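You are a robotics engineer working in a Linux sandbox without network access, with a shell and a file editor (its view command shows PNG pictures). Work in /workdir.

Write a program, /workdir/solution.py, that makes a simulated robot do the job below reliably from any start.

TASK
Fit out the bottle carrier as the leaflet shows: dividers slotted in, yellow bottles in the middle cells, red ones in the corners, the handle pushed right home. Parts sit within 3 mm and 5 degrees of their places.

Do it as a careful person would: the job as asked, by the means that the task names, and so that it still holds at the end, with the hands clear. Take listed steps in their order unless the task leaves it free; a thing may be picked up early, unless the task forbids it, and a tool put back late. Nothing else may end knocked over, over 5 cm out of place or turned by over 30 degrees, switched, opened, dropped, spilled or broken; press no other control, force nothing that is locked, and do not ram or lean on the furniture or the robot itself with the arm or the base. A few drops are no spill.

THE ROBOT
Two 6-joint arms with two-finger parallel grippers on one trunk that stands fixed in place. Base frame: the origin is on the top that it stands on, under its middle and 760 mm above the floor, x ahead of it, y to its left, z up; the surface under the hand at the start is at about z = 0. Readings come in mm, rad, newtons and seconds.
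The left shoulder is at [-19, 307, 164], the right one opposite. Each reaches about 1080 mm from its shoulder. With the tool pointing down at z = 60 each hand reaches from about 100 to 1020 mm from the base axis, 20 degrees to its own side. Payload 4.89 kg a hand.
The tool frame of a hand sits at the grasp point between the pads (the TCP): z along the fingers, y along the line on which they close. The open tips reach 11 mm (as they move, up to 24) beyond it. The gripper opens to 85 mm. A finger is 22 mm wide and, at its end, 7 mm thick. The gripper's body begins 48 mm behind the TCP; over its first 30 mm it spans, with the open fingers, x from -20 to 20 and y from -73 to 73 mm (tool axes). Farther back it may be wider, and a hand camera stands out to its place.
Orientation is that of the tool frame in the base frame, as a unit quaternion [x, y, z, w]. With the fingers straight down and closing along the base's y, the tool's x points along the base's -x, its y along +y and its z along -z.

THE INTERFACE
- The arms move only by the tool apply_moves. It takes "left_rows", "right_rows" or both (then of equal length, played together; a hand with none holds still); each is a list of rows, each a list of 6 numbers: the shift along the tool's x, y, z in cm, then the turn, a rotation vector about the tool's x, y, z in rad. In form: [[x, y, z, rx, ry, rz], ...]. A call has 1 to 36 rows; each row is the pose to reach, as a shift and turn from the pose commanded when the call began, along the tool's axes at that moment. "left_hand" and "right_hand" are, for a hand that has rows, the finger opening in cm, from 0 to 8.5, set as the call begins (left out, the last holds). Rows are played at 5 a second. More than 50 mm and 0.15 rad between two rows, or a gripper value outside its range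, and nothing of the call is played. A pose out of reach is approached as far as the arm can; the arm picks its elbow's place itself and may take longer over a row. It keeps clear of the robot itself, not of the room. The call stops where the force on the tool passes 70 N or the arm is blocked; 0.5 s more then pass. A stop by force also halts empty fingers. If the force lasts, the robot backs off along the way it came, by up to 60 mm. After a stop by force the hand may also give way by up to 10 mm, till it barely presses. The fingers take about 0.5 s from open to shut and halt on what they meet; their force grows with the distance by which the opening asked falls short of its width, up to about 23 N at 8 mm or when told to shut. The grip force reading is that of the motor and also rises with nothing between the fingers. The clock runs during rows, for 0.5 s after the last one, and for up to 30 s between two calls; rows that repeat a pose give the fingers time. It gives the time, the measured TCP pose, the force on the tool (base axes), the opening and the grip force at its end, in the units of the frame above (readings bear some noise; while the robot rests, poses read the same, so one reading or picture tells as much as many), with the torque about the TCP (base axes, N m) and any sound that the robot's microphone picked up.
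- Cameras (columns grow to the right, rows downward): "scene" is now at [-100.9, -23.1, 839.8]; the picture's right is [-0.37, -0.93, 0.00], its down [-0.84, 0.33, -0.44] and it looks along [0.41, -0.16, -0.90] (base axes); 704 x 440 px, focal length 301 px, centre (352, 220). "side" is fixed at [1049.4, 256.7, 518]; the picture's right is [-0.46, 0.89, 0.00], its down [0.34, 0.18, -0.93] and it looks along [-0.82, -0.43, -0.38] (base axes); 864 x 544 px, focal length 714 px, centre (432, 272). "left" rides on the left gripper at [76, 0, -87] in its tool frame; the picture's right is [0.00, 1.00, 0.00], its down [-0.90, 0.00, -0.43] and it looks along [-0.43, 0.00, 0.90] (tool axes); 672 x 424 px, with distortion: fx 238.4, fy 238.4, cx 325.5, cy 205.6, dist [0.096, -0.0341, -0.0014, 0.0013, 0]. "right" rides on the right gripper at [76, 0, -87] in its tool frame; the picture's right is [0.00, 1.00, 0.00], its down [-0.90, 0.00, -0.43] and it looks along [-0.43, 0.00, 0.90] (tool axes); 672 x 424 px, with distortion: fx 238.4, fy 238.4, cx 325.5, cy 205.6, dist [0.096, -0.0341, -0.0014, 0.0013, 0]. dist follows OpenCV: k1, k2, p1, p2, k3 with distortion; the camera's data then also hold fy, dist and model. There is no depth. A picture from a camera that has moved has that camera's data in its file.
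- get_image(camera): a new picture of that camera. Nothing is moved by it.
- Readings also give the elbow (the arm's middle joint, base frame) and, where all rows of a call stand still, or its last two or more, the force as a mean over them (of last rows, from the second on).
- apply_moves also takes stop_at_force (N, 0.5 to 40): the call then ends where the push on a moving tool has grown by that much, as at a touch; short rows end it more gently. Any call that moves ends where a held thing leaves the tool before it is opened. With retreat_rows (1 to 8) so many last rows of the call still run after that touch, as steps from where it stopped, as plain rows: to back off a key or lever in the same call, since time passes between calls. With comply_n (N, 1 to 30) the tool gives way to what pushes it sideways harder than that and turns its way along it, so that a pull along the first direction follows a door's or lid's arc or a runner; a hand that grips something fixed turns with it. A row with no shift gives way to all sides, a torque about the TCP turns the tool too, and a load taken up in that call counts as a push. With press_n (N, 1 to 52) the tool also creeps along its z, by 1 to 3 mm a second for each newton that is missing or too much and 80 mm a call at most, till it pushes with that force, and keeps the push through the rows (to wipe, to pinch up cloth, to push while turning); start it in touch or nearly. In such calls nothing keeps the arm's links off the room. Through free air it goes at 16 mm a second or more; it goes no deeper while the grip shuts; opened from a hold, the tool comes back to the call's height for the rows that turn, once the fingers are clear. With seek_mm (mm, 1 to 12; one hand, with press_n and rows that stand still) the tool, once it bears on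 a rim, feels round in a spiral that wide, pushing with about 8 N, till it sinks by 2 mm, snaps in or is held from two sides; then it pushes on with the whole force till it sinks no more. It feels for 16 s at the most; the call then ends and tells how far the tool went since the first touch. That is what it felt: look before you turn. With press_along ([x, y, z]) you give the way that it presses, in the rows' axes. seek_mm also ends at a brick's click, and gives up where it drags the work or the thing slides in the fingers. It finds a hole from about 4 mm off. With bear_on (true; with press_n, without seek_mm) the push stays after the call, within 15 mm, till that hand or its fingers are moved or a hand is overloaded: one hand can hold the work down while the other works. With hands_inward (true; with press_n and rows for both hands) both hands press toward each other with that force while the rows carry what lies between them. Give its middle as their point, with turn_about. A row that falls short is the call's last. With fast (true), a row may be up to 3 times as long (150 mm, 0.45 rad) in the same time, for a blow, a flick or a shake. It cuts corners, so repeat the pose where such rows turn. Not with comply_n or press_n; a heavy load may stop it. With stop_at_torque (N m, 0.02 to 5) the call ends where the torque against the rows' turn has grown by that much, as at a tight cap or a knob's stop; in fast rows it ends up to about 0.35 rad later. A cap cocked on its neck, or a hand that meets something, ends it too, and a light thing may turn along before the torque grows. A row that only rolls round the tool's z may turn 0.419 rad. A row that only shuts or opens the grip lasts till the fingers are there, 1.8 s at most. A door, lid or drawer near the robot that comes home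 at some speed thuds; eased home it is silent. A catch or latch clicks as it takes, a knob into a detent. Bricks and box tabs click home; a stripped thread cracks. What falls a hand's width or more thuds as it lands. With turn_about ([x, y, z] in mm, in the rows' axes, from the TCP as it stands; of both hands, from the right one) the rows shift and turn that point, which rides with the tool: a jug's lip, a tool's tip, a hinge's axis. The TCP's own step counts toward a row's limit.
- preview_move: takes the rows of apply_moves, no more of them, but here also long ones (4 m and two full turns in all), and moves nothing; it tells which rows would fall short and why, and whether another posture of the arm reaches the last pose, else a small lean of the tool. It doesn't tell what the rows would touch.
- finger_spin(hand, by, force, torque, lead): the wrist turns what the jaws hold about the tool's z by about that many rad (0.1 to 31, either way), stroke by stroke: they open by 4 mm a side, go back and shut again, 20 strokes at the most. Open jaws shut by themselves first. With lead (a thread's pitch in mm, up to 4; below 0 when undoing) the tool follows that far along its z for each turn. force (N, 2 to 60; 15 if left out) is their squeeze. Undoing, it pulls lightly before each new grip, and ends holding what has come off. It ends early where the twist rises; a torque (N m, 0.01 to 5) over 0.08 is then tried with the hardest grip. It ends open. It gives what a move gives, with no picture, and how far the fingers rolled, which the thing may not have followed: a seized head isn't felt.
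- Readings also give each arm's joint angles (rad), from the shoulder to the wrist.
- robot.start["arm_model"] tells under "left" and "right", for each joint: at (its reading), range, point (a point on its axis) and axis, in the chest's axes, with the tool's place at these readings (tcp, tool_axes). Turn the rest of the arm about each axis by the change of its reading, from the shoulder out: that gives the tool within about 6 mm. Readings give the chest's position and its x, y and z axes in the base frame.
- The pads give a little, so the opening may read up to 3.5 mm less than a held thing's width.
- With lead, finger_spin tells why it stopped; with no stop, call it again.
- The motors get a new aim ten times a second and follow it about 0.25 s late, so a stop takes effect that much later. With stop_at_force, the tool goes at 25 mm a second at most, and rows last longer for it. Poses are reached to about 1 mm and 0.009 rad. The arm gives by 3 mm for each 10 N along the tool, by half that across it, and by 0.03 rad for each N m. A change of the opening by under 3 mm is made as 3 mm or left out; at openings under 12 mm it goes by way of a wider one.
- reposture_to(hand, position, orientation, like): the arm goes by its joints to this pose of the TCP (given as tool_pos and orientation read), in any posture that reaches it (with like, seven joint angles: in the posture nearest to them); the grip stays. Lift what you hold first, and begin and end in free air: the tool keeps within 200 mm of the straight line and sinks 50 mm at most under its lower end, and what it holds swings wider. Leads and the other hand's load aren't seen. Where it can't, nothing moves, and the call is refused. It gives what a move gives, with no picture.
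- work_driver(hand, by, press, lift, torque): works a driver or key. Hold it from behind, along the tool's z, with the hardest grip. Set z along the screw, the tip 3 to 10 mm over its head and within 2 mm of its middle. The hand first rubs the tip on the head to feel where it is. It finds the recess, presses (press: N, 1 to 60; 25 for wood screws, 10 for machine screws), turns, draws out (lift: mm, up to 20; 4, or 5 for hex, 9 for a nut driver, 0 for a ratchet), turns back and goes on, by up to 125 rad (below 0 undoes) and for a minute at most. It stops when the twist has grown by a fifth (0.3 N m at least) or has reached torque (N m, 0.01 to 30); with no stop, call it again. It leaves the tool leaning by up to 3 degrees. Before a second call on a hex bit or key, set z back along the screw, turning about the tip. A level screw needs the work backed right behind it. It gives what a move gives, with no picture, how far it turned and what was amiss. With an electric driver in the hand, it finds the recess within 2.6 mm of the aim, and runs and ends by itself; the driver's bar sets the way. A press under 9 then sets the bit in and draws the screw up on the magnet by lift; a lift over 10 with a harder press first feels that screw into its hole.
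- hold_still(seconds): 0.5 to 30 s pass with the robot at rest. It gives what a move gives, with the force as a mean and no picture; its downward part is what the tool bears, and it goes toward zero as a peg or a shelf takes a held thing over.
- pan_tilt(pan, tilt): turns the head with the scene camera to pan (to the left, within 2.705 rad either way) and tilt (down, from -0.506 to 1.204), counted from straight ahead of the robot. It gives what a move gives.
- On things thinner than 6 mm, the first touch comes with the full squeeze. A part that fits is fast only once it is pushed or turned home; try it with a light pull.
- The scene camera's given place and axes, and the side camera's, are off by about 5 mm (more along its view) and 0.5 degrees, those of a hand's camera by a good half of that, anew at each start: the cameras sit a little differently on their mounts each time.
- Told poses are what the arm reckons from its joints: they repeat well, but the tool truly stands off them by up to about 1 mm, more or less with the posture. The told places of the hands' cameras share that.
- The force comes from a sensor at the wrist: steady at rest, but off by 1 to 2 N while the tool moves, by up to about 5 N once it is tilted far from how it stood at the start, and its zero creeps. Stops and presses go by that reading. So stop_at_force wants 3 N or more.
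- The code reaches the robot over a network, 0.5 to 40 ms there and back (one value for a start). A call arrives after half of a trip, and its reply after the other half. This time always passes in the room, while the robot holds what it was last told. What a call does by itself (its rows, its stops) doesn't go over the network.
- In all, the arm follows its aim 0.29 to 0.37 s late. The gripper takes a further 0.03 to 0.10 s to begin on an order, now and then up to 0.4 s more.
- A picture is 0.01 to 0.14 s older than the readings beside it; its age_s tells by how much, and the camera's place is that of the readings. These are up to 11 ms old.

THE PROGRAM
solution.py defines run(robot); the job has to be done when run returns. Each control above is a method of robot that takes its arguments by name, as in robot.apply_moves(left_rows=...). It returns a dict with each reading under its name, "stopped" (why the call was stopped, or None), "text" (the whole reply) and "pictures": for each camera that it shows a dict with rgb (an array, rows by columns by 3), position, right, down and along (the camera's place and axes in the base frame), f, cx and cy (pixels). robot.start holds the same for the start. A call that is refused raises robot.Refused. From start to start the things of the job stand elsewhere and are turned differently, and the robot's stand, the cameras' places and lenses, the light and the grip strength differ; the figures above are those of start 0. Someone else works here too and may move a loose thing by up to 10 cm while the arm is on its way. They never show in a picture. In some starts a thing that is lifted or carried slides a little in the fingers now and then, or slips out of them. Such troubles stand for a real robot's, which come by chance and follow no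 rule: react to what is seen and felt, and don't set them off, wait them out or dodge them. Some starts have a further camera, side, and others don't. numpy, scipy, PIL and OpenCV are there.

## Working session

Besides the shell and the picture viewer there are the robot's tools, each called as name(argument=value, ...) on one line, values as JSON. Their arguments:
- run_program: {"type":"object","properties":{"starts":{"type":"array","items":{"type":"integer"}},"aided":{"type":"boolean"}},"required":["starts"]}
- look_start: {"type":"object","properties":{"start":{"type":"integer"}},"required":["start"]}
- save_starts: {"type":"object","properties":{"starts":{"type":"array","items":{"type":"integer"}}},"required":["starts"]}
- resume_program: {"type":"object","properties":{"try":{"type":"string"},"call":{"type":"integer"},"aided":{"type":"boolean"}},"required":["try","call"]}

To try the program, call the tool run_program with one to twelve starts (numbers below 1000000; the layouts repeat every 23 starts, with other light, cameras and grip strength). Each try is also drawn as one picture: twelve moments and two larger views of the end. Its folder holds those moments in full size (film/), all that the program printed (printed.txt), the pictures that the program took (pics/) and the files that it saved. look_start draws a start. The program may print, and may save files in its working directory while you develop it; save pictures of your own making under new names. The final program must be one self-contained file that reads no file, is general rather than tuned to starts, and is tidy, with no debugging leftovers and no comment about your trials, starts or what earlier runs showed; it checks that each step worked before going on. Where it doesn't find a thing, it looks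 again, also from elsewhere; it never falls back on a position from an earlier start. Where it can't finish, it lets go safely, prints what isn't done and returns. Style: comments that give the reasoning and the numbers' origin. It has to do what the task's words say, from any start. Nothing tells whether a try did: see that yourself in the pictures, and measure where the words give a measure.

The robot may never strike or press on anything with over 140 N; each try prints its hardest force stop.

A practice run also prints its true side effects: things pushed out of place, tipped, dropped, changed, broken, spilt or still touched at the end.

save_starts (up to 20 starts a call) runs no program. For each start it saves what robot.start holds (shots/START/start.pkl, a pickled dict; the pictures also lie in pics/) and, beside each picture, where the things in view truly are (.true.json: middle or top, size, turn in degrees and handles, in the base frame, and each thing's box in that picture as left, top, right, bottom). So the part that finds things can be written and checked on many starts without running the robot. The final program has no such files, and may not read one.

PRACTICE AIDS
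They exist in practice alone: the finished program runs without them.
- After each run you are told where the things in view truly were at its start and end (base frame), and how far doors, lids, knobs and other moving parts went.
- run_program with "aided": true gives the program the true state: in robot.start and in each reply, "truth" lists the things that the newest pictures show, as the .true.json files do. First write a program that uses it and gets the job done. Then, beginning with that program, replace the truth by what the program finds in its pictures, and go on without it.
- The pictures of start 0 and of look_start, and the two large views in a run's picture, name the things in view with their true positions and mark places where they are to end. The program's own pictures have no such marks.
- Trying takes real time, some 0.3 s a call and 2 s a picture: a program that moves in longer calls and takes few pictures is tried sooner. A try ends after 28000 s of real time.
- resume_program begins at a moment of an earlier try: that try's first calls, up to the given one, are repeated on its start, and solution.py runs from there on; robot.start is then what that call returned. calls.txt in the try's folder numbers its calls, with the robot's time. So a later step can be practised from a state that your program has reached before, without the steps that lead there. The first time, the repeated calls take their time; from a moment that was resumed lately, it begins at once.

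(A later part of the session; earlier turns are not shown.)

```bash
cd /workdir; cat src/i_job.py
```

```text
# ------------------------------------------------------------------ the job

ATTEMPTS = 8
GENTLE, FIRM = 8.0, 20.0        # N; the force sensor is off by up to 5 N while the arm moves
# How far a part may lie otherwise in the fingers, along and about the tool's axes: if it has not slid, if it has,
# and if it has slid far. The flat pads fix three of the six.
SLIDES = [(2, 0.8, 3, 0.5, 3, 0.4), (6, 0.8, 10, 0.5, 8, 0.4), (15, 0.8, 20, 0.5, 20, 0.4)]
# The width of a part's opening beyond its own, which is the stride of a search for it, and how far off (mm, degrees)
# the part may be measured though it is where it should be. Along their axes turned parts are measured badly.
STRIDE = {"long": 1.0, "short": 1.0, "bottle": 2.0, "handle": 3.0}
LEEWAY = {"long": (2.5, 2), "short": (2.5, 2), "bottle": (8, 4), "handle": (6, 4)}
# The tries at one leg of a way: strides aside along the part's x and y, and the force at which it stops. A divider
# whose corner lands on a wall turns in the fingers from about 6 N on.
TRIES = [(0, 0, 6), (1, 0, 6), (-1, 0, 6), (0, 1, 7), (0, -1, 7), (2, 0, 7), (-2, 0, 7), (0, 0, 12)]


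def name(kind, colour):
    return f"{kind} divider" if kind in SHEET_SIZE else f"{colour} {kind}" if colour else kind


class Job:
    def __init__(self, robot):
        self.body = Body(robot)
        self.scene = Scene(self.body)
        self.origin = None      # where the part in hand was taken from
        self.hold = None        # and how it is held
        self.spots = []         # where bottles have stood: known to be flat

    # ---------------------------------------------------------- taking a part

    def hands_for(self, part):
        """The hand on the part's side of the carrier comes first."""
        return HANDS if middle(part)[1] > self.scene.carrier.pose[1, 3] else HANDS[::-1]

    def reach(self, part, plan, hold):
        """Come down on a part in two stages with a look before each, as it may have been moved."""
        body, hand = self.body, plan.hand

        def give_up(reason):
            body.shunned.append(goal)       # another grip gives another view and another way
            raise Mishap(reason)

        goal = part.pose @ plan.hold
        if body.travel(hand, descent(goal)[0], hold.opening):
            give_up("the hand did not get over it")
        for stage in (poised, partial(poised, distance=hold.feel)):
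            if not self.scene.review(hand, part):
                give_up("it is not where it was")
            expected, goal = goal, part.pose @ plan.hold
            if max(gap(expected, goal)) > 15:
                raise Mishap("it has been moved")
            if body.room(hand, [poised(goal, distance) for distance in (0, 25, 55, 90)], hold.opening, but=[part], ground=-5) < 0:
                give_up("something is in the hand's way")
            if body.go(hand, raised(poised(goal), body.aim[hand][2, 3]), stage(goal), touch=GENTLE) and not hold.feel:
                give_up("the fingers met something on their way down")
        if hold.feel:
            body.go(hand, poised(goal, -hold.feel), step=3, touch=5)
            part.pose = body.tool(hand) @ inverse(plan.hold)

    def take(self, part, plan, hold):
        self.reach(part, plan, hold)
        self.shut(part, plan, hold)
        if self.move(plan.hand, lifted(part.kind, self.origin), step=12):
            raise Mishap("it caught on something while it was lifted")

    def shut(self, part, plan, hold):
        self.body.grip(plan.hand, 0)
        if abs(self.body.width(plan.hand) - hold.width) > 3.5:
            raise Mishap("the fingers did not close on it")
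        # The fingers centre the part between them, wherever the pictures had it.
        self.body.load[plan.hand], self.origin, self.hold = (part, plan.hold), part.pose, hold

    # ---------------------------------------------------------- carrying it

    def check_held(self, hand, trouble):
        if trouble == "lost" or self.body.width(hand) < 2.5:
            self.body.load[hand][0].pose, self.body.load[hand] = self.origin, None
            raise Mishap("it slipped from the fingers")
        return trouble

    def move(self, hand, *poses, **how):
        """Bring the part in hand through these poses. Returns as Body.play does."""
        return self.check_held(hand, self.body.go(hand, *(T @ self.body.load[hand][1] for T in poses), **how))

    def carry(self, hand, where):
        """A bottle that is dropped stays upright up to 360 mm/s, a divider only up to 50, and the handle rolls on.
        So these two go at the 25 mm/s of a guarded move."""
        part, grip = self.body.load[hand]
        if self.check_held(hand, self.body.travel(hand, where @ grip, touch=None if part.kind == "bottle" else FIRM)):
            raise Mishap("it could not be carried over")

    def held_pose(self, hand):
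        return self.body.tool(hand) @ inverse(self.body.load[hand][1])

    def measure_load(self, hand, view):
        """Find how the part lies in the fingers now; it turns about the middle of the pads."""
        part, tool = self.body.load[hand][0], self.body.tool(hand)
        fit = partial(Fit, [view], part, self.scene.things, pivot=tool @ shift(0, 0, 8))
        best = likelier(fit(SLIDES[0], search=False), fit(SLIDES[1]), 0.05)
        if not plain(best):
            best = likelier(best, fit(SLIDES[2]), 0.08)
        if seen(best):
            part.pose = best.pose
            self.body.load[hand] = (part, inverse(best.pose) @ tool)

    def sight(self, hand):
        """Measure the part in hand and the carrier in one picture, so that the camera's own error cancels."""
        view = self.scene.look(hand)
        self.measure_load(hand, view)
        return self.scene.follow(view, self.scene.carrier)

    def passable(self, hand, way):
        """Whether the hand, as it holds the part now, has the reach and the room for a way."""
        body, (part, grip) = self.body, self.body.load[hand]
        path = [self.scene.carrier.pose @ T @ grip for T in way]
        return body.arms[hand].reaches(path, spare=0.8) and body.room(hand, path, body.width(hand), but=[part]) >= 0

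    def arrive(self, hand, way):
        """Bring the part to where its way begins, following the carrier if it has been moved.

        Returns the way, spun about the part's axis if that or a slide in the fingers has made it necessary."""
        carrier = self.scene.carrier
        for _ in range(4):
            expected = carrier.pose
            self.carry(hand, expected @ way[0])
            found = self.sight(hand)
            if not found:
                self.move(hand, shift(0, 0, 100) @ expected @ way[0])
                found = self.sight(hand)
            for spin in sorted(self.hold.spins, key=abs):
                spun = [T @ turn(Z, spin) for T in way]
                if self.passable(hand, spun):
                    break
            else:
                raise Mishap("its way has become too tight")
            way = spun
            if found and not spin and max(gap(expected, carrier.pose)) < 6:
                return way
        raise Mishap("the carrier is not where it was")

    def leg(self, hand, start, goal, home):
        """One leg of a way, checked by sight. If the part is stopped short, it is drawn back and tried a little aside.

        A leg that brings the part home is firmer, and creeps on past its goal until it meets the stop.
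        Returns the step aside with which it got through."""
        part, carrier = self.body.load[hand][0], self.scene.carrier
        stations = straight(start, goal, 41)
        past = pose((LEEWAY[part.kind][0] + 2) * unit((goal - start)[:3, 3])) @ goal
        for attempt, (x, y, force) in enumerate(TRIES):
            frame, aside = carrier.pose, shift(STRIDE[part.kind] * x, STRIDE[part.kind] * y)
            if attempt:
                self.move(hand, frame @ start @ aside, touch=FIRM, twist=4)
            stopped = self.move(hand, frame @ start @ aside, frame @ goal @ aside, touch=force * (1 + home), twist=4)
            if home:
                stopped = stopped or self.move(hand, frame @ past @ aside, step=2, touch=GENTLE)
                # A stop at the right depth tells more than a picture, in which little of a sunken part shows.
                if stopped and close(self.held_pose(hand), frame @ goal @ aside, LEEWAY[part.kind]):
                    return aside
            self.sight(hand)
            if max(gap(frame, carrier.pose)) > 15:
                raise Mishap("the carrier has been moved")
            if close(part.pose, carrier.pose @ goal @ aside, LEEWAY[part.kind]):
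                return aside
            reached = min(stations, key=lambda T: sum(gap(carrier.pose @ T, part.pose)))
            start = next(T for T in stations if sum(gap(T, reached)) < 14)
        raise Mishap("it did not go into its opening")

    def advance(self, hand, way, home):
        """Along a way in the carrier's frame; if that fails, out again along it."""
        for k in range(1, len(way)):
            frame = self.scene.carrier.pose
            try:
                aside = self.leg(hand, way[k - 1], way[k], home and k == len(way) - 1)
                way = [T @ aside for T in way]
            except Mishap:
                if self.body.load[hand]:
                    self.move(hand, *(frame @ T for T in way[k - 1::-1]), touch=FIRM, twist=4)
                raise

    # ---------------------------------------------------------- letting go of it

    def release(self, hand):
        part = self.body.load[hand][0]
        part.pose, self.body.load[hand] = self.held_pose(hand), None
        self.body.grip(hand, self.hold.release)

    def rise(self, hand):
        self.body.go(hand, over(self.body.aim[hand], 30), step=25)

    def set_down(self, hand, where):
        """Lower the part in hand onto a free spot, and let go of it once it rests on something."""
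        self.carry(hand, lifted(self.body.load[hand][0].kind, where))
        for height in (25, -8):
            self.measure_load(hand, self.scene.look(hand))
            if self.move(hand, raised(where, self.held_pose(hand)[2, 3]), shift(0, 0, height) @ where, touch=GENTLE):
                break
        self.release(hand)
        # Off the part the way the fingers came onto it, then back along them: a leaning hand must not brush it as it rises.
        off = pose(10 * (where @ inverse(self.origin))[:3, 2]) @ self.body.aim[hand]
        self.body.go(hand, off, off @ shift(0, 0, -50), step=20)
        self.rise(hand)

    def let_go(self):
        """Put back whatever is in a hand, or else down where the hand is, and lift both hands clear."""
        for hand in HANDS:
            for back in (True, False):
                try:
                    if self.body.load[hand]:
                        here = self.held_pose(hand)
                        self.move(hand, lifted(self.body.load[hand][0].kind, here, CLEAR, 0), step=20)
                        self.set_down(hand, self.origin if back else raised(here, self.origin[2, 3]))
                except Mishap as mishap:
                    print(f"While putting a part back: {mishap}.")
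            if self.body.tool(hand)[2, 3] < CLEAR + 25 and not self.body.load[hand]:
                self.body.grip(hand, min(self.body.width(hand) + 15, 85))
                self.rise(hand)

    # ---------------------------------------------------------- the steps

    def no_room(self, purpose):
        """With no other grip left, those that have failed before get another chance."""
        self.body.shunned.clear()
        return Mishap(f"there is no room to {purpose}")

    def turn_over(self, part, hold, ways):
        """Take a part and set it down at the end of one of the ways. Tells whether there was room to do so."""
        others = [thing for thing in self.body.things if thing is not part]
        ways = [way for way in ways if clearance(place_balls(way[-1], PART_BALLS[part.kind]), others) > 15]
        _, plan = choose(self.body, self.hands_for(part), part, hold, np.eye(4), ways)
        if plan:
            self.take(part, plan, hold)
            self.set_down(plan.hand, plan.way[-1])
        return bool(plan)

    def drag(self, part, spot):
        """Slide a lying divider to a spot under two finger tips, which hold it better than the table does."""
        hold, across = HOLDS["pressed " + part.kind], pose(spot - middle(part) * (1, 1, 0))
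        _, plan = choose(self.body, self.hands_for(part), part, hold, np.eye(4), [[part.pose, across @ part.pose]], carried=False)
        if plan:
            self.reach(part, plan, hold)
            pressed = shift(0, 0, -1.5) @ self.body.tool(plan.hand)     # about 5 N, by the arm's give
            self.body.go(plan.hand, pressed, across @ pressed, step=8)
            part.pose = across @ part.pose
            self.rise(plan.hand)
        return bool(plan)

    def stand_up(self, part):
        """Put a fallen part back on its foot: before the carrier, or a bottle also where another one stood."""
        spots = list(place(raised(self.scene.carrier.pose, 0), [(0, 165, 0), (60, 165, 0), (-60, 165, 0)]))
        if part.kind == "bottle":
            return self.turn_over(part, HOLDS["fallen bottle"], ways_down("bottle", self.spots + spots))
        (length, height), upended = SHEET_SIZE[part.kind], HOLDS["upended " + part.kind]
        ways = [way for way in ways_down(part.kind, spots, shift(height / 2, 0, length / 2) @ turn(Y, -90))
                if any(merit(self.body, hand, descent(way[-1] @ grip), upended.opening, part) > 8
                       for hand in HANDS for grip in upended.grips)]
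        upend = partial(self.turn_over, part, HOLDS["fallen " + part.kind], ways)
        if not (on_end(part) or upend() or (self.drag(part, spots[0]) and upend())):
            return False
        return self.turn_over(part, upended, ways_down(part.kind, spots))

    def pick(self, kind, colour, seat):
        """The handiest loose part of its sort, and a plan to bring it to its seat."""
        carrier = self.scene.carrier
        parts = [part for part in self.scene.loose() if (part.kind, part.colour) == (kind, colour)]
        if not parts:
            raise Mishap("it was not found")
        if kind != "handle" and not any(map(upright, parts)) and not self.stand_up(parts[0]):
            raise self.no_room("stand it up")
        most, best = -np.inf, None
        for part in sorted(parts, key=lambda part: -middle(part)[0]):     # the front row first, which frees the way for the rest
            if most < AMPLE - 6 and (kind == "handle" or upright(part)):
                ways = open_ways(kind, seat, carrier.pose, [thing for thing in self.body.things if thing is not part])
                score, plan = choose(self.body, self.hands_for(part), part, HOLDS[kind], carrier.pose, ways)
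                if score > most:
                    most, best = score, (part, plan)
        if not best:
            raise self.no_room("take it and bring it to its place")
        return best

    def put_in(self, kind, colour, seat):
        """Bring a part into its seat, or the handle half way. Returns the hand that did it."""
        part, plan = self.pick(kind, colour, seat)
        self.take(part, plan, HOLDS[kind])
        if kind == "bottle":
            self.spots.append(self.origin[:3, 3])
        self.advance(plan.hand, self.arrive(plan.hand, plan.way), home=kind != "handle")
        self.release(plan.hand)
        self.rise(plan.hand)
        self.body.things.remove(part)
        return plan.hand

    def press(self, hand, spot, force):
        """Press on a spot with shut fingers. Tells how far above it they came to rest, or None if there is no room."""
        body = self.body
        pads = [spot @ hand_down((0, 0, tip_reach(0)), yaw) for yaw in range(0, 360, 30)]
        pads = [T for T in pads if body.room(hand, [shift(0, 0, z) @ T for z in (10, 60, 140)], 0) > 5]
        pad = min(pads, key=lambda T: abs(body.arms[hand].joints(T)[5] - body.joints(hand)[5]), default=None)
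        if pad is None or body.travel(hand, over(pad), 0):
            return None
        body.go(hand, shift(0, 0, -6) @ pad, touch=force)
        height = body.tool(hand)[2, 3] - pad[2, 3]
        self.rise(hand)
        return height

    def press_down(self, hand, kind, seat):
        """Feel for a divider's top in its middle. One that is wedged too high is pressed at both ends, which frees it."""
        length, height = SHEET_SIZE[kind]
        for share, force in ((0, 12), (0.35, 25), (-0.35, 25), (0, 30)):
            # The carrier stands on the table, whose height the arm knows better than any camera.
            high = self.press(hand, raised(self.scene.carrier.pose, 0) @ seat @ shift(share * length, 0, height), force)
            if share == 0 and high is not None and high < 2:
                return high > -3
        raise Mishap("it is stuck above its place")

    def overlooks(self):
        """Tool poses high over the carrier: across it, and along it with the camera over the place of the handle's knob."""
        where = self.scene.carrier.pose
        return [hand_down(place(where, (u, 0, 300)), heading(where[:3, 0]) + yaw, 10) for u, yaw in ((15, 90), (50, 180))]

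    def push_home(self, hand):
        """Take the half-threaded handle again inside the carrier, and push it through the second hole up to its knob.

        Tells whether it was found in the first hole."""
        body, scene, hold = self.body, self.scene, HOLDS["threaded handle"]
        views = scene.look_from(hand, self.overlooks())
        if not views or not scene.follow(views[0], scene.carrier):
            raise Mishap("the carrier is not where it was")
        # It may have tipped in the hole, whose play allows 10 degrees, and after a mishap it may be anywhere along it.
        hole = scene.carrier.pose @ shift((END_INNER + END_OUTER) / 2, 0, HOLE_HEIGHT)
        fits = [Fit(views, Thing("handle", scene.carrier.pose @ threaded(u)), scene.things, (20, 1, 1, 0, 11, 11), hole)
                for u in (BALANCED + 40, BALANCED, BALANCED - 40, HOME + 10)]
        # Its wood shows little against the carrier's, but the knob's green leaves no doubt.
        fits = [fit for fit in fits if any(shows_colour(view, fit.thing, fit.pose) for view in views)]
        if not fits:
            return False
        fit = max(fits, key=lambda fit: fit.support)
        part, tip = Thing("handle", fit.pose), place(inverse(scene.carrier.pose), fit.pose[:3, 3])[0]
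        _, plan = choose(body, [hand], part, hold, scene.carrier.pose, ways_in("threaded handle", None), carried=False)
        if not plan:
            raise self.no_room("take it again")
        goal = part.pose @ plan.hold
        if body.travel(hand, poised(goal, 70), hold.opening) or body.go(hand, goal, touch=GENTLE):
            body.shunned.append(goal)
            raise Mishap("the fingers met something on their way down")
        self.shut(part, plan, hold)
        level = shift(max(tip, HOME + 2) - plan.way[0][0, 3]) @ plan.way[0]
        try:
            self.advance(hand, [level, *(T for T in plan.way if T[0, 3] < level[0, 3])], home=True)
        finally:
            if body.load[hand]:
                self.release(hand)
                self.rise(hand)
        return True

    def shows(self, hand, part):
        """Whether a part is seen in its seat: from where the hand is, or else from over the carrier."""
        scene, seat = self.scene, inverse(self.scene.carrier.pose) @ part.pose
        for T in (None, *self.overlooks()):
            if T is None or not self.body.travel(hand, T):
                view = scene.look(hand)
                scene.follow(view, scene.carrier)
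                part.pose = scene.carrier.pose @ seat
                fit = Fit([view], part, scene.things, (5, 5, 5, 0, 0, 0), pose(middle(part)))
                # A bottle has 2 mm of play each way in its cell, and the measurement about 1 mm.
                near = np.linalg.norm((fit.pose - part.pose)[:2, 3]) < (4.5 if part.kind == "bottle" else 2.5)
                if near and seen(fit) and shows_colour(view, part, fit.pose):
                    return True
        return False

    def settle(self, hand, kind, colour, seat):
        """Finish a part that is in or on its seat, and check it. Tells whether it is in its place now."""
        part = Thing(kind, self.scene.carrier.pose @ seat, colour)
        if kind in SHEET_SIZE:
            there = self.press_down(hand, kind, seat)
        else:
            there = (kind == "bottle" or self.push_home(hand)) and self.shows(hand, part)
        if there:
            self.scene.things.append(part)
            self.scene.seats[part] = seat
        return there

    def step(self, steps):
        """Do the first of these steps. Returns the index of the one that got done."""
        kind, colour, seat = steps[0]
        for attempt in range(ATTEMPTS):
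            try:
                # A part that is gone after a mishap may have dropped into its seat, or into another one for its sort.
                for index, step in enumerate(steps):
                    if attempt and step[:2] == (kind, colour) and self.scene.missing(kind, colour) and self.settle("left", *step):
                        return index
                if self.settle(self.put_in(kind, colour, seat), kind, colour, seat):
                    return 0
                raise Mishap("it is not in its place")
            except (Mishap, self.body.robot.Refused) as mishap:
                print(f"The {name(kind, colour)}: {mishap}. Looking again.")
            self.let_go()
            self.scene.survey()
        raise Stuck(f"the {name(kind, colour)} could not be put in")


def run(robot):
    job = Job(robot)
    left = list(STEPS)
    try:
        job.scene.survey(first=True)
        while left:
            left.pop(job.step(left))
        for hand in HANDS:
            job.body.park(hand)
    except (Stuck, robot.Refused) as trouble:
        print(f"Stopped: {trouble}.")
        job.let_go()
    print("Not done: " + ", ".join(name(*step[:2]) for step in left) + "." if left else "The carrier is fitted out.")
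```

```bash
cd /workdir; cat dev/build.py; cat dev/lib.py; ls dev; cat dev/tail* 2>/dev/null | head -120
```

```text
import glob,sys
s='\n\n'.join(open(f).read().rstrip('\n')+'\n' for f in sorted(glob.glob('/workdir/src/[a-z]_*.py')))
for extra in sys.argv[1:]: s+='\n\n'+open(f'/workdir/dev/{extra}.py').read()
open('/workdir/solution.py','w').write(s); compile(s,'solution.py','exec'); print(len(s.split('\n')),'lines')
import glob,pickle,sys,os,time
sys.path.insert(0,'/workdir/dev')
for _f in sorted(glob.glob('/workdir/src/[a-z]_*.py')): exec(compile(open(_f).read(),_f,'exec'))
_d=pickle.load(open('/workdir/shots/12/start.pkl','rb'))
ARMS={h:Arm(h,_d['arm_model'][h],np.array(_d['chest position'])) for h in HANDS}
def load(f): return pickle.load(open(f,'rb'))
def toolof(p,h): n=p['now']; return pose(n[h+'_tool_pos'],Rotation.from_quat(n[h+'_orientation']).as_matrix())
def blockers(p):
    n=p['now']; cam=np.array(p['position'])
    b=np.vstack([x for h in HANDS for x in (*ARMS[h].links(np.delete(n[h+'_joint angles'],2)),place_balls(toolof(p,h),gripper_balls(n[h+'_width'])))])
    return b[np.linalg.norm(b[:,:3]-cam,axis=1)>b[:,3]+30]
def view(f,corr=np.eye(4)):
    p=load(f) if isinstance(f,str) else f; v=View(p,corr,blockers(p)); v.p=p; v.name=f if isinstance(f,str) else ''; return v
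NAMES={'long':'long divider','short':'short divider','handle':'carrier handle','carrier':'bottle carrier'}
def true_pose(kind,t):
    c=np.array(t['centre'])
    if kind=='carrier': return pose((*c[:2],0))@turn(Z,t['yaw'])
    if kind in('long','short'): return pose(c)@turn(Z,t['yaw'])@shift(0,0,-t['size'][2]/2)
    if kind=='bottle': return pose((*c[:2],t['foot_top_z'][0]))
    return pose(c)@turn(Z,t['yaw']+90)@shift(-121)@turn(Y,90)
def true_things(truth):
    out=[]
    for t in truth:
        kind=next((k for k,v in NAMES.items() if v==t['name']),'bottle' if 'small' in t['name'] else None)
        if kind: th=Thing(kind,true_pose(kind,t),t['name'].split()[1] if kind=='bottle' else None); th.t=t; out.append(th)
    return out
def draw(v,items,scale=2,crop=None,gain=1.3,label=''):
    im=np.clip(cv2.resize(v.p['rgb'][:,:,::-1],None,fx=scale,fy=scale,interpolation=cv2.INTER_CUBIC)*float(gain),0,255).astype(np.uint8)
    for th,others in items:
        e=Edges(v,th,others)
        if not len(e.at): continue
        o,w=e.nearest(1.2)
        for a,oo,ww in zip(e.at,o,w):
            c=(0,255,0) if abs(oo)<.8 and ww>.4 else (0,0,255) if ww>.4 else (255,128,0)
            cv2.circle(im,tuple(np.rint(((a+.5)*scale-.5)*16).astype(int)),16,c,-1,cv2.LINE_AA,4)
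    if crop: im=im[int(crop[1]*scale):int(crop[3]*scale),int(crop[0]*scale):int(crop[2]*scale)].copy()
    cv2.putText(im,label or os.path.basename(v.name),(8,22),0,.6,(0,255,255),2); return im
def sheet(ims,cols,out='/workdir/dev/m.png'):
    H=max(i.shape[0] for i in ims);W=max(i.shape[1] for i in ims)
    ims=[cv2.copyMakeBorder(i,0,H-i.shape[0],0,W-i.shape[1],0) for i in ims]
    while len(ims)%cols: ims.append(np.zeros_like(ims[0]))
    cv2.imwrite(out,np.vstack([np.hstack(ims[i:i+cols]) for i in range(0,len(ims),cols)]))
np.set_printoptions(precision=2,suppress=True,linewidth=170)
@lru_cache(None)
def cal(run):
    out={}
    for h,tag in(('right','r'),('left','l')):
        V=[view(f) for f in sorted(glob.glob(f'/workdir/runs/{run}/*cal{tag}.pkl'))]
        oth=[t for t in true_things(V[0].p['truth']) if t.kind!='carrier']
        y={'0':-117,'2':-117,'7':-117,'8':-17}[run.split('start')[1]]
        out[h],out['C']=calibrate(V,Thing('carrier',pose((228,y-4,0))@turn(Z,-88)),oth)
    out['scene']=np.eye(4); return out
def cview(run,i):
    f=glob.glob(f'/workdir/runs/{run}/{i:03d}_*pkl')[0] if isinstance(i,int) else i; p=load(f); v=view(p,cal(run)[p['camera']]); v.name=f; return v
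def lview(run,i):
    f=glob.glob(f'/workdir/runs/{run}/{i:03d}_*pkl')[0]; p=load(f); v=view(p,p['mount']); v.name=f
    v.things=[Thing(k,T,c) for k,T,c,s in p['things']]; v.carrier=next((t for t in v.things if t.kind=='carrier'),None)
    v.held=next((v.things[i] for i,G in p['load'].values()),None); return v
def raw(v,scale=2,crop=None,gain=1.3): return draw(v,[],scale,crop,gain)
base0.py
brief.sh
build.py
dbg.py
e.py
e1.py
e2.py
e3.py
e4.py
e5.py
e6.py
exp1.py
exp2.py
exp3.py
f1.txt
f2.txt
fake.py
fakerun.py
geo.py
lg.sh
lib.py
m.png
m2.png
q.py
reach.py
resume.py
show.py
state.py
sub.py
survey.py
t_bot.py
t_cal.py
t_cal2.py
t_cal3.py
t_cal4.py
t_car.py
t_dims.py
t_disc.py
t_fall.py
t_fall2.py
t_find.py
t_h.py
t_hand.py
t_head.py
t_lie.py
t_lie2.py
t_mask.py
t_out.py
t_post.py
t_prof.py
t_ring.py
t_rod.py
t_strip.py
t_sup.py
t_thr.py
t_tilt.py
t_tol.py
t_tol2.py
t_tol3.py
t_x.py
tail.py
truth.py
v.py
v2.py
v3.py
x_drop.py
x_flat.py
x_go.py
x_reach.py
x_short.py
# ---- development logging only
import pickle as _pk, sys as _sys, time as _tm, traceback as _tb
_L=open('log.txt','w'); _S={'n':0,'truth':None}
def _log(*a): print(*a,file=_L,flush=True)
def _r(v,n=1): return np.round(np.asarray(v,float),n).tolist()
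def _stack():
    f=_sys._getframe(2); out=[]
    while f and f.f_code.co_name!='run':
        n=f.f_code.co_name
        if n not in('play','follow','go','move','<listcomp>','_look','step','put_in','wrapped','look_from') or (n=='follow' and 'view' in f.f_locals): out.append(n)
        f=f.f_back
    return '<'.join(out[:3])
class _Logged:
    def __init__(s,robot): s.r=robot; s.start=robot.start; s.Refused=robot.Refused
    def __getattr__(s,k): return getattr(s.r,k)
    def apply_moves(s,**a):
        n=s.r.apply_moves(**a); h='left' if 'left_rows' in a else 'right'
        extra=[l for l in n['text'].split('\n') if not l.startswith(('left_','right_','chest','head','t:','left joints','right joints','truth'))]
        ex=' '.join(extra).replace('the force on the tool changed by as much as was asked; the commanded pose now lies on the row\'s line, as far along as the tool got','TOUCH')
        _log(f"  {h[0]} t{n['t']} n{len(a[h+'_rows'])} f{a.get('stop_at_force','')} p{n[h+'_tool_pos']} F{n[h+'_force']} M{n[h+'_torque']} w{n[h+'_width']} {_stack()}",ex[:200])
        return n
    def reposture_to(s,**a):
        try: n=s.r.reposture_to(**a)
        except s.Refused as e: _log('REPOSTURE refused',e); raise
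        h=a['hand']; _log('REPOSTURE',h,n['t'],n[h+'_tool_pos'],n[h+'_joint angles'],_r(a['like'],2),n['stopped']); return n
    def get_image(s,camera):
        r=s.r.get_image(camera=camera); _S['pic']=dict(r['pictures'][camera]); _S['truth']=r.get('truth'); return r
_NAMES={'long':'long divider','short':'short divider','handle':'carrier handle','carrier':'bottle carrier'}
def _err(th):
    ts=[t for t in _S['truth'] or [] if t['name']==(_NAMES.get(th.kind) or f'small {th.colour} bottle')]
    if not ts: return ''
    t=min(ts,key=lambda t:np.linalg.norm(middle(th)-t['centre']))
    out=f"ERR{_r(middle(th)-t['centre'])} tilt {t['tilt']}/{angle_between(th.pose[:3,2],Z):.1f}"
    if th.kind in('carrier','long','short'): out+=f" dyaw {(heading(th.pose[:3,0])-t['yaw']+90)%180-90:.1f}"
    return out
_look0=Scene.look
def _look(self,camera):
    v=_look0(self,camera); p=_S['pic']; _S['n']+=1; b=self.body; tag=_stack(); al=self.things+[l[0] for l in b.load.values() if l and l[0] not in self.things]
    p.update(truth=_S['truth'],camera=camera,mount=self.mounts[camera],now={k:x for k,x in b.now.items() if k not in('pictures','truth','arm_model')},
             things=[(t.kind,t.pose,t.colour,t in self.seats) for t in al],load={h:(al.index(l[0]),l[1]) for h,l in b.load.items() if l})
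    nm=f"{_S['n']:03d}_{tag.split('<')[0]}"; _pk.dump(p,open(nm+'.pkl','wb')); _log('PIC',nm,camera,tag,'cpu %.0f'%_tm.process_time()); return v
Scene.look=_look
_fit0=Fit.__init__
def _fit(self,views,thing,*a,**k):
    _fit0(self,views,thing,*a,**k); tag=_stack()
    if 'discover' not in tag and 'calibrate' not in tag and 'verify' not in tag:
        _log(f"      fit {thing.kind} s{self.support:.2f} n{self.count} {_r(self.numbers)} sd{_r(getattr(self,'spread',0),2)} {_err(Thing(thing.kind,self.pose,thing.colour))} {tag.split('<')[0]}")
Fit.__init__=_fit
def _wrap(owner,nm,after):
    f=getattr(owner,nm) if owner else globals()[nm]
    def wrapped(*a,**k):
        r=f(*a,**k); after(r,*a,**k); return r
    setattr(owner,nm,wrapped) if owner else globals().__setitem__(nm,wrapped)
def _after_survey(r,self,**k):
    for t in self.things[1:]: _log('   KNOWN',t.kind,t.colour,_r(middle(t)),'seated' if t in self.seats else '')
_wrap(Scene,'survey',_after_survey)
_wrap(Scene,'discover',lambda r,self,views,nm,*a,**k:_log('      discover',nm,len(views),r and (round(r.support,2),r.count,_r(middle(Thing(r.thing.kind,r.pose))))))
_wrap(None,'choose',lambda r,body,hands,part,*a,**k:_log('CHOSE',part.kind,_r(middle(part),0),round(r[0],1),r[1] and (r[1].hand,_r(r[1].hold[:3,3],0),'lean',_r(angle_between((part.pose@r[1].hold)[:3,2],-Z),0)),'cpu %.0f'%_tm.process_time()))
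_wrap(Job,'settle',lambda r,self,*a:_log('SETTLED',r))
_wrap(Job,'press',lambda r,self,*a:_log('PRESSED',r))
_step0=Job.step
def _step(self,steps):
    a=steps[0]; _log('=== STEP',a[:2],_r(a[2][:3,3])); return _step0(self,steps)
Job.step=_step
_print=print
def print(*a,**k):
    _print(*a,**k)
    if 'file' not in k: _log('>>>',*a)
_run=run
def run(robot):
    try: _run(_Logged(robot))
    except Exception: print(_tb.format_exc())
```

```bash
cd /workdir; grep -n "PIC 08[0-9]\|handle" runs/036_start84/log.txt | head -60; echo; cat runs/036_start84/printed.txt | tail -40
```

```text
41:      discover handle 11 (np.float64(0.8), 1121, [165.0, 198.2, 30.6])
53:   KNOWN handle None [165.0, 198.2, 30.6] 
131:      fit handle s0.87 n151 [-0.1, -0.1, -0.2, -0.0] sd[0.45, 0.18, 0.33, 0.11] ERR[-1.1, -0.7, -0.3] tilt 90/90.0 fit
132:      fit handle s0.86 n151 [-0.0, -0.1, -0.5, -0.0] sd[0.46, 0.19, 0.42, 0.11] ERR[-1.2, -0.3, -0.4] tilt 90/90.0 fit
133:      fit handle s0.84 n150 [-0.3, -0.1, 0.9, 0.3, 1.3] sd[2.5, 0.72, 0.72, 0.52, 1.79] ERR[-1.1, -1.8, -0.1] tilt 90/91.3 fit
142:      fit handle s0.82 n148 [0.0, 0.0, 0.4, -0.0] sd[0.43, 0.19, 0.28, 0.08] ERR[-1.1, -1.0, -0.3] tilt 90/90.0 fit
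143:      fit handle s0.83 n148 [0.0, 0.0, 0.8, 0.0] sd[0.47, 0.21, 0.31, 0.09] ERR[-1.1, -1.5, -0.3] tilt 90/90.0 fit
144:      fit handle s0.84 n148 [0.8, -0.3, 1.4, 0.6, 1.6] sd[1.51, 0.61, 0.6, 0.45, 1.11] ERR[-1.4, -2.1, -1.1] tilt 90/91.6 fit
189:      fit handle s0.91 n155 [0.1, 0.1, -0.5, -0.0] sd[0.45, 0.18, 0.31, 0.11] ERR[-1.0, -0.6, -0.4] tilt 90/90.0 fit
190:      fit handle s0.91 n155 [-0.0, 0.2, -1.0, -0.0] sd[0.46, 0.19, 0.36, 0.11] ERR[-0.9, -0.0, -0.3] tilt 90/90.0 fit
191:      fit handle s0.91 n155 [-0.2, 0.3, -0.2, 0.4, 1.4] sd[1.14, 0.35, 1.34, 0.61, 2.1] ERR[-0.8, -0.9, -0.1] tilt 90/91.4 fit
196:      fit handle s0.74 n154 [0.1, -0.0, -0.2, -0.0] sd[0.4, 0.18, 0.3, 0.08] ERR[-1.0, -0.4, -0.6] tilt 90/90.0 fit
197:      fit handle s0.74 n154 [0.0, 0.0, -0.5, -0.0] sd[0.43, 0.2, 0.36, 0.08] ERR[-0.9, -0.1, -0.5] tilt 90/90.0 fit
198:      fit handle s0.74 n154 [-2.0, 0.6, 2.5, 1.2, 3.7] sd[0.78, 0.32, 1.13, 0.5, 1.23] ERR[-0.4, -3.1, 1.6] tilt 90/93.7 fit
618:=== STEP ('handle', None) [-117.0, 0.0, 199.0]
619:CHOSE handle [165.0, 199.0, 30.0] 6.8 ('left', [-17.0, 0.0, 163.0], 'lean', 10.0) cpu 62
622:      fit handle s0.88 n154 [-0.2, 0.2, -0.1, 0.0] sd[0.45, 0.13, 0.29, 0.11] ERR[-0.8, -0.2, -0.4] tilt 90/90.0 fit
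623:      fit handle s0.88 n154 [-0.2, 0.2, -0.3, 0.0] sd[0.44, 0.14, 0.35, 0.11] ERR[-0.8, -0.1, -0.4] tilt 90/90.0 fit
624:      fit handle s0.88 n154 [-1.1, 0.2, -0.2, 0.0, 0.1] sd[0.9, 0.14, 1.5, 0.11, 2.28] ERR[-0.8, -0.2, 0.5] tilt 90/90.1 fit
627:      fit handle s0.79 n134 [-0.1, 0.7, 0.1, 0.0] sd[0.42, 0.07, 0.37, 0.07] ERR[-0.1, -0.4, -0.3] tilt 90/90.0 fit
628:      fit handle s0.79 n134 [-0.1, 0.7, 0.4, 0.0] sd[0.47, 0.07, 0.49, 0.07] ERR[-0.1, -0.7, -0.3] tilt 90/90.0 fit
629:      fit handle s0.82 n132 [-0.3, 0.7, 2.0, -0.0, 1.7] sd[1.37, 0.08, 1.45, 0.07, 0.98] ERR[-0.1, -2.3, -0.1] tilt 90/91.7 fit
635:      fit handle s0.56 n92 [-0.1, -0.3, -0.4, 0.0, -0.6, -0.0] sd[0.62, 0.09, 0.53, 0.16, 0.55, 0.08] ERR[-0.1, -0.8, -0.6] tilt 90/89.2 measure_load
636:      fit handle s0.55 n93 [-0.0, -0.3, -0.2, 0.0, -0.9, -0.0] sd[1.54, 0.09, 0.76, 0.16, 0.92, 0.08] ERR[-0.1, -0.7, -0.8] tilt 90/89.0 measure_load
637:      fit handle s0.56 n92 [0.4, -0.3, -0.3, 0.0, -1.1, -0.0] sd[2.29, 0.09, 0.86, 0.16, 1.22, 0.08] ERR[-0.1, -0.3, -0.8] tilt 90/88.8 measure_load
642:PIC 080_sight left sight<leg<advance cpu 64
643:      fit handle s0.68 n92 [0.0, 0.0, 0.2, -0.0, 0.2, 0.1] sd[0.61, 0.08, 0.47, 0.16, 0.49, 0.07] ERR[-0.2, -0.4, -0.8] tilt 91/90.1 measure_load
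644:      fit handle s0.67 n92 [-0.2, 0.0, 0.3, -0.0, 0.3, 0.1] sd[1.44, 0.08, 0.65, 0.16, 0.76, 0.07] ERR[-0.2, -0.5, -0.9] tilt 91/90.2 measure_load
648:PIC 081_sight left sight<leg<advance cpu 64
649:      fit handle s0.71 n91 [-0.1, -0.1, -0.7, 0.0, 0.1, 0.0] sd[0.61, 0.08, 0.48, 0.16, 0.5, 0.07] ERR[-0.7, -0.8, 0.2] tilt 91/90.2 measure_load
650:      fit handle s0.73 n90 [-0.2, -0.1, -1.5, 0.0, 1.0, -0.0] sd[1.46, 0.08, 0.66, 0.16, 0.83, 0.07] ERR[-0.5, -1.0, 1.6] tilt 91/91.1 measure_load
654:PIC 082_sight left sight<leg<advance cpu 65
655:      fit handle s0.66 n92 [0.1, 0.0, 0.3, -0.0, 0.1, 0.0] sd[0.61, 0.08, 0.47, 0.16, 0.49, 0.07] ERR[-0.0, -0.2, -0.5] tilt 91/90.2 measure_load
656:      fit handle s0.66 n91 [0.1, 0.0, 0.3, -0.0, 0.1, 0.0] sd[1.44, 0.08, 0.65, 0.16, 0.75, 0.07] ERR[-0.0, -0.1, -0.5] tilt 91/90.2 measure_load
660:PIC 083_sight left sight<leg<advance cpu 65
661:      fit handle s0.63 n83 [0.0, -0.2, -0.1, 0.0, 0.3, 0.0] sd[0.62, 0.09, 0.48, 0.16, 0.49, 0.07] ERR[-0.5, -0.8, -0.2] tilt 90/90.2 measure_load
662:      fit handle s0.65 n80 [0.2, -0.2, -0.3, -0.0, 0.4, 0.1] sd[1.52, 0.09, 0.7, 0.16, 0.79, 0.07] ERR[-0.5, -0.6, -0.0] tilt 90/90.3 measure_load
668:PIC 084_push_home left push_home<settle<_step cpu 65
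670:PIC 085_push_home left push_home<settle<_step cpu 65
673:      fit handle s0.52 n233 [-1.0, -0.3, -0.0, 0.1, -0.1] sd[1.17, 0.09, 0.28, 0.54, 0.11] ERR[-0.8, -38.7, -1.6] tilt 90/90.1 push_home
674:      fit handle s0.64 n264 [-0.1, -0.3, 0.1, -0.1, -0.1] sd[0.52, 0.07, 0.23, 0.32, 0.07] ERR[-0.6, 0.4, -1.4] tilt 90/89.9 push_home
675:      fit handle s0.51 n283 [21.4, -0.3, -0.0, -0.1, -0.1] sd[0.51, 0.09, 0.27, 0.36, 0.08] ERR[-0.5, 18.8, -1.6] tilt 90/89.9 push_home
676:      fit handle s0.40 n293 [13.1, -0.2, 0.0, -0.7, -0.1] sd[0.31, 0.14, 0.3, 0.23, 0.1] ERR[-0.1, 63.1, -2.5] tilt 90/89.3 push_home
677:CHOSE handle [223.0, -155.0, 199.0] 11.9 ('left', [-12.0, 0.0, 48.0], 'lean', 0.0) cpu 66
682:PIC 086_sight left sight<leg<advance cpu 66
683:      fit handle s0.66 n79 [0.4, -0.1, 0.3, 0.0, -0.0, -0.1] sd[0.28, 0.09, 0.73, 0.17, 0.78, 0.08] ERR[-0.1, 0.8, -1.2] tilt 90/90.0 measure_load
684:      fit handle s0.63 n79 [0.5, -0.1, 0.5, 0.0, -0.1, -0.1] sd[0.37, 0.09, 1.12, 0.17, 1.21, 0.08] ERR[-0.1, 0.8, -1.4] tilt 90/90.0 measure_load
688:PIC 087_sight left sight<leg<advance cpu 66
689:      fit handle s0.59 n67 [-0.1, -0.2, -0.1, 0.0, -0.1, 0.0] sd[0.37, 0.1, 0.76, 0.17, 0.81, 0.09] ERR[-0.5, 0.5, -1.3] tilt 90/90.0 measure_load
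690:      fit handle s0.60 n67 [-0.1, -0.2, -0.2, 0.0, -0.1, 0.0] sd[0.53, 0.11, 1.37, 0.17, 1.41, 0.1] ERR[-0.5, 0.5, -1.1] tilt 90/90.0 measure_load
697:PIC 088_shows left shows<settle<_step cpu 66
701:      fit handle s0.77 n104 [0.9, 0.8, -0.6] sd[0.1, 0.42, 1.26] ERR[-0.7, 0.8, -2.2] tilt 90/90.0 shows
703:PIC 089_shows left shows<settle<_step cpu 67
706:      fit handle s0.67 n115 [0.1, -0.2, 1.5] sd[0.17, 0.28, 0.42] ERR[-1.9, 0.8, -0.0] tilt 90/90.0 shows
711:      fit handle s0.75 n136 [0.5, -2.7, -0.8] sd[0.11, 0.16, 1.33] ERR[-1.4, -1.9, -2.5] tilt 90/90.0 shows
713:>>> The handle: it is not in its place. Looking again.
728:      discover handle 5 None
729:      discover fallen handle 5 None
730:      discover fallen handle 5 None
739:      discover handle 9 None

The handle: it is not in its place. Looking again.
The carrier is fitted out.
```

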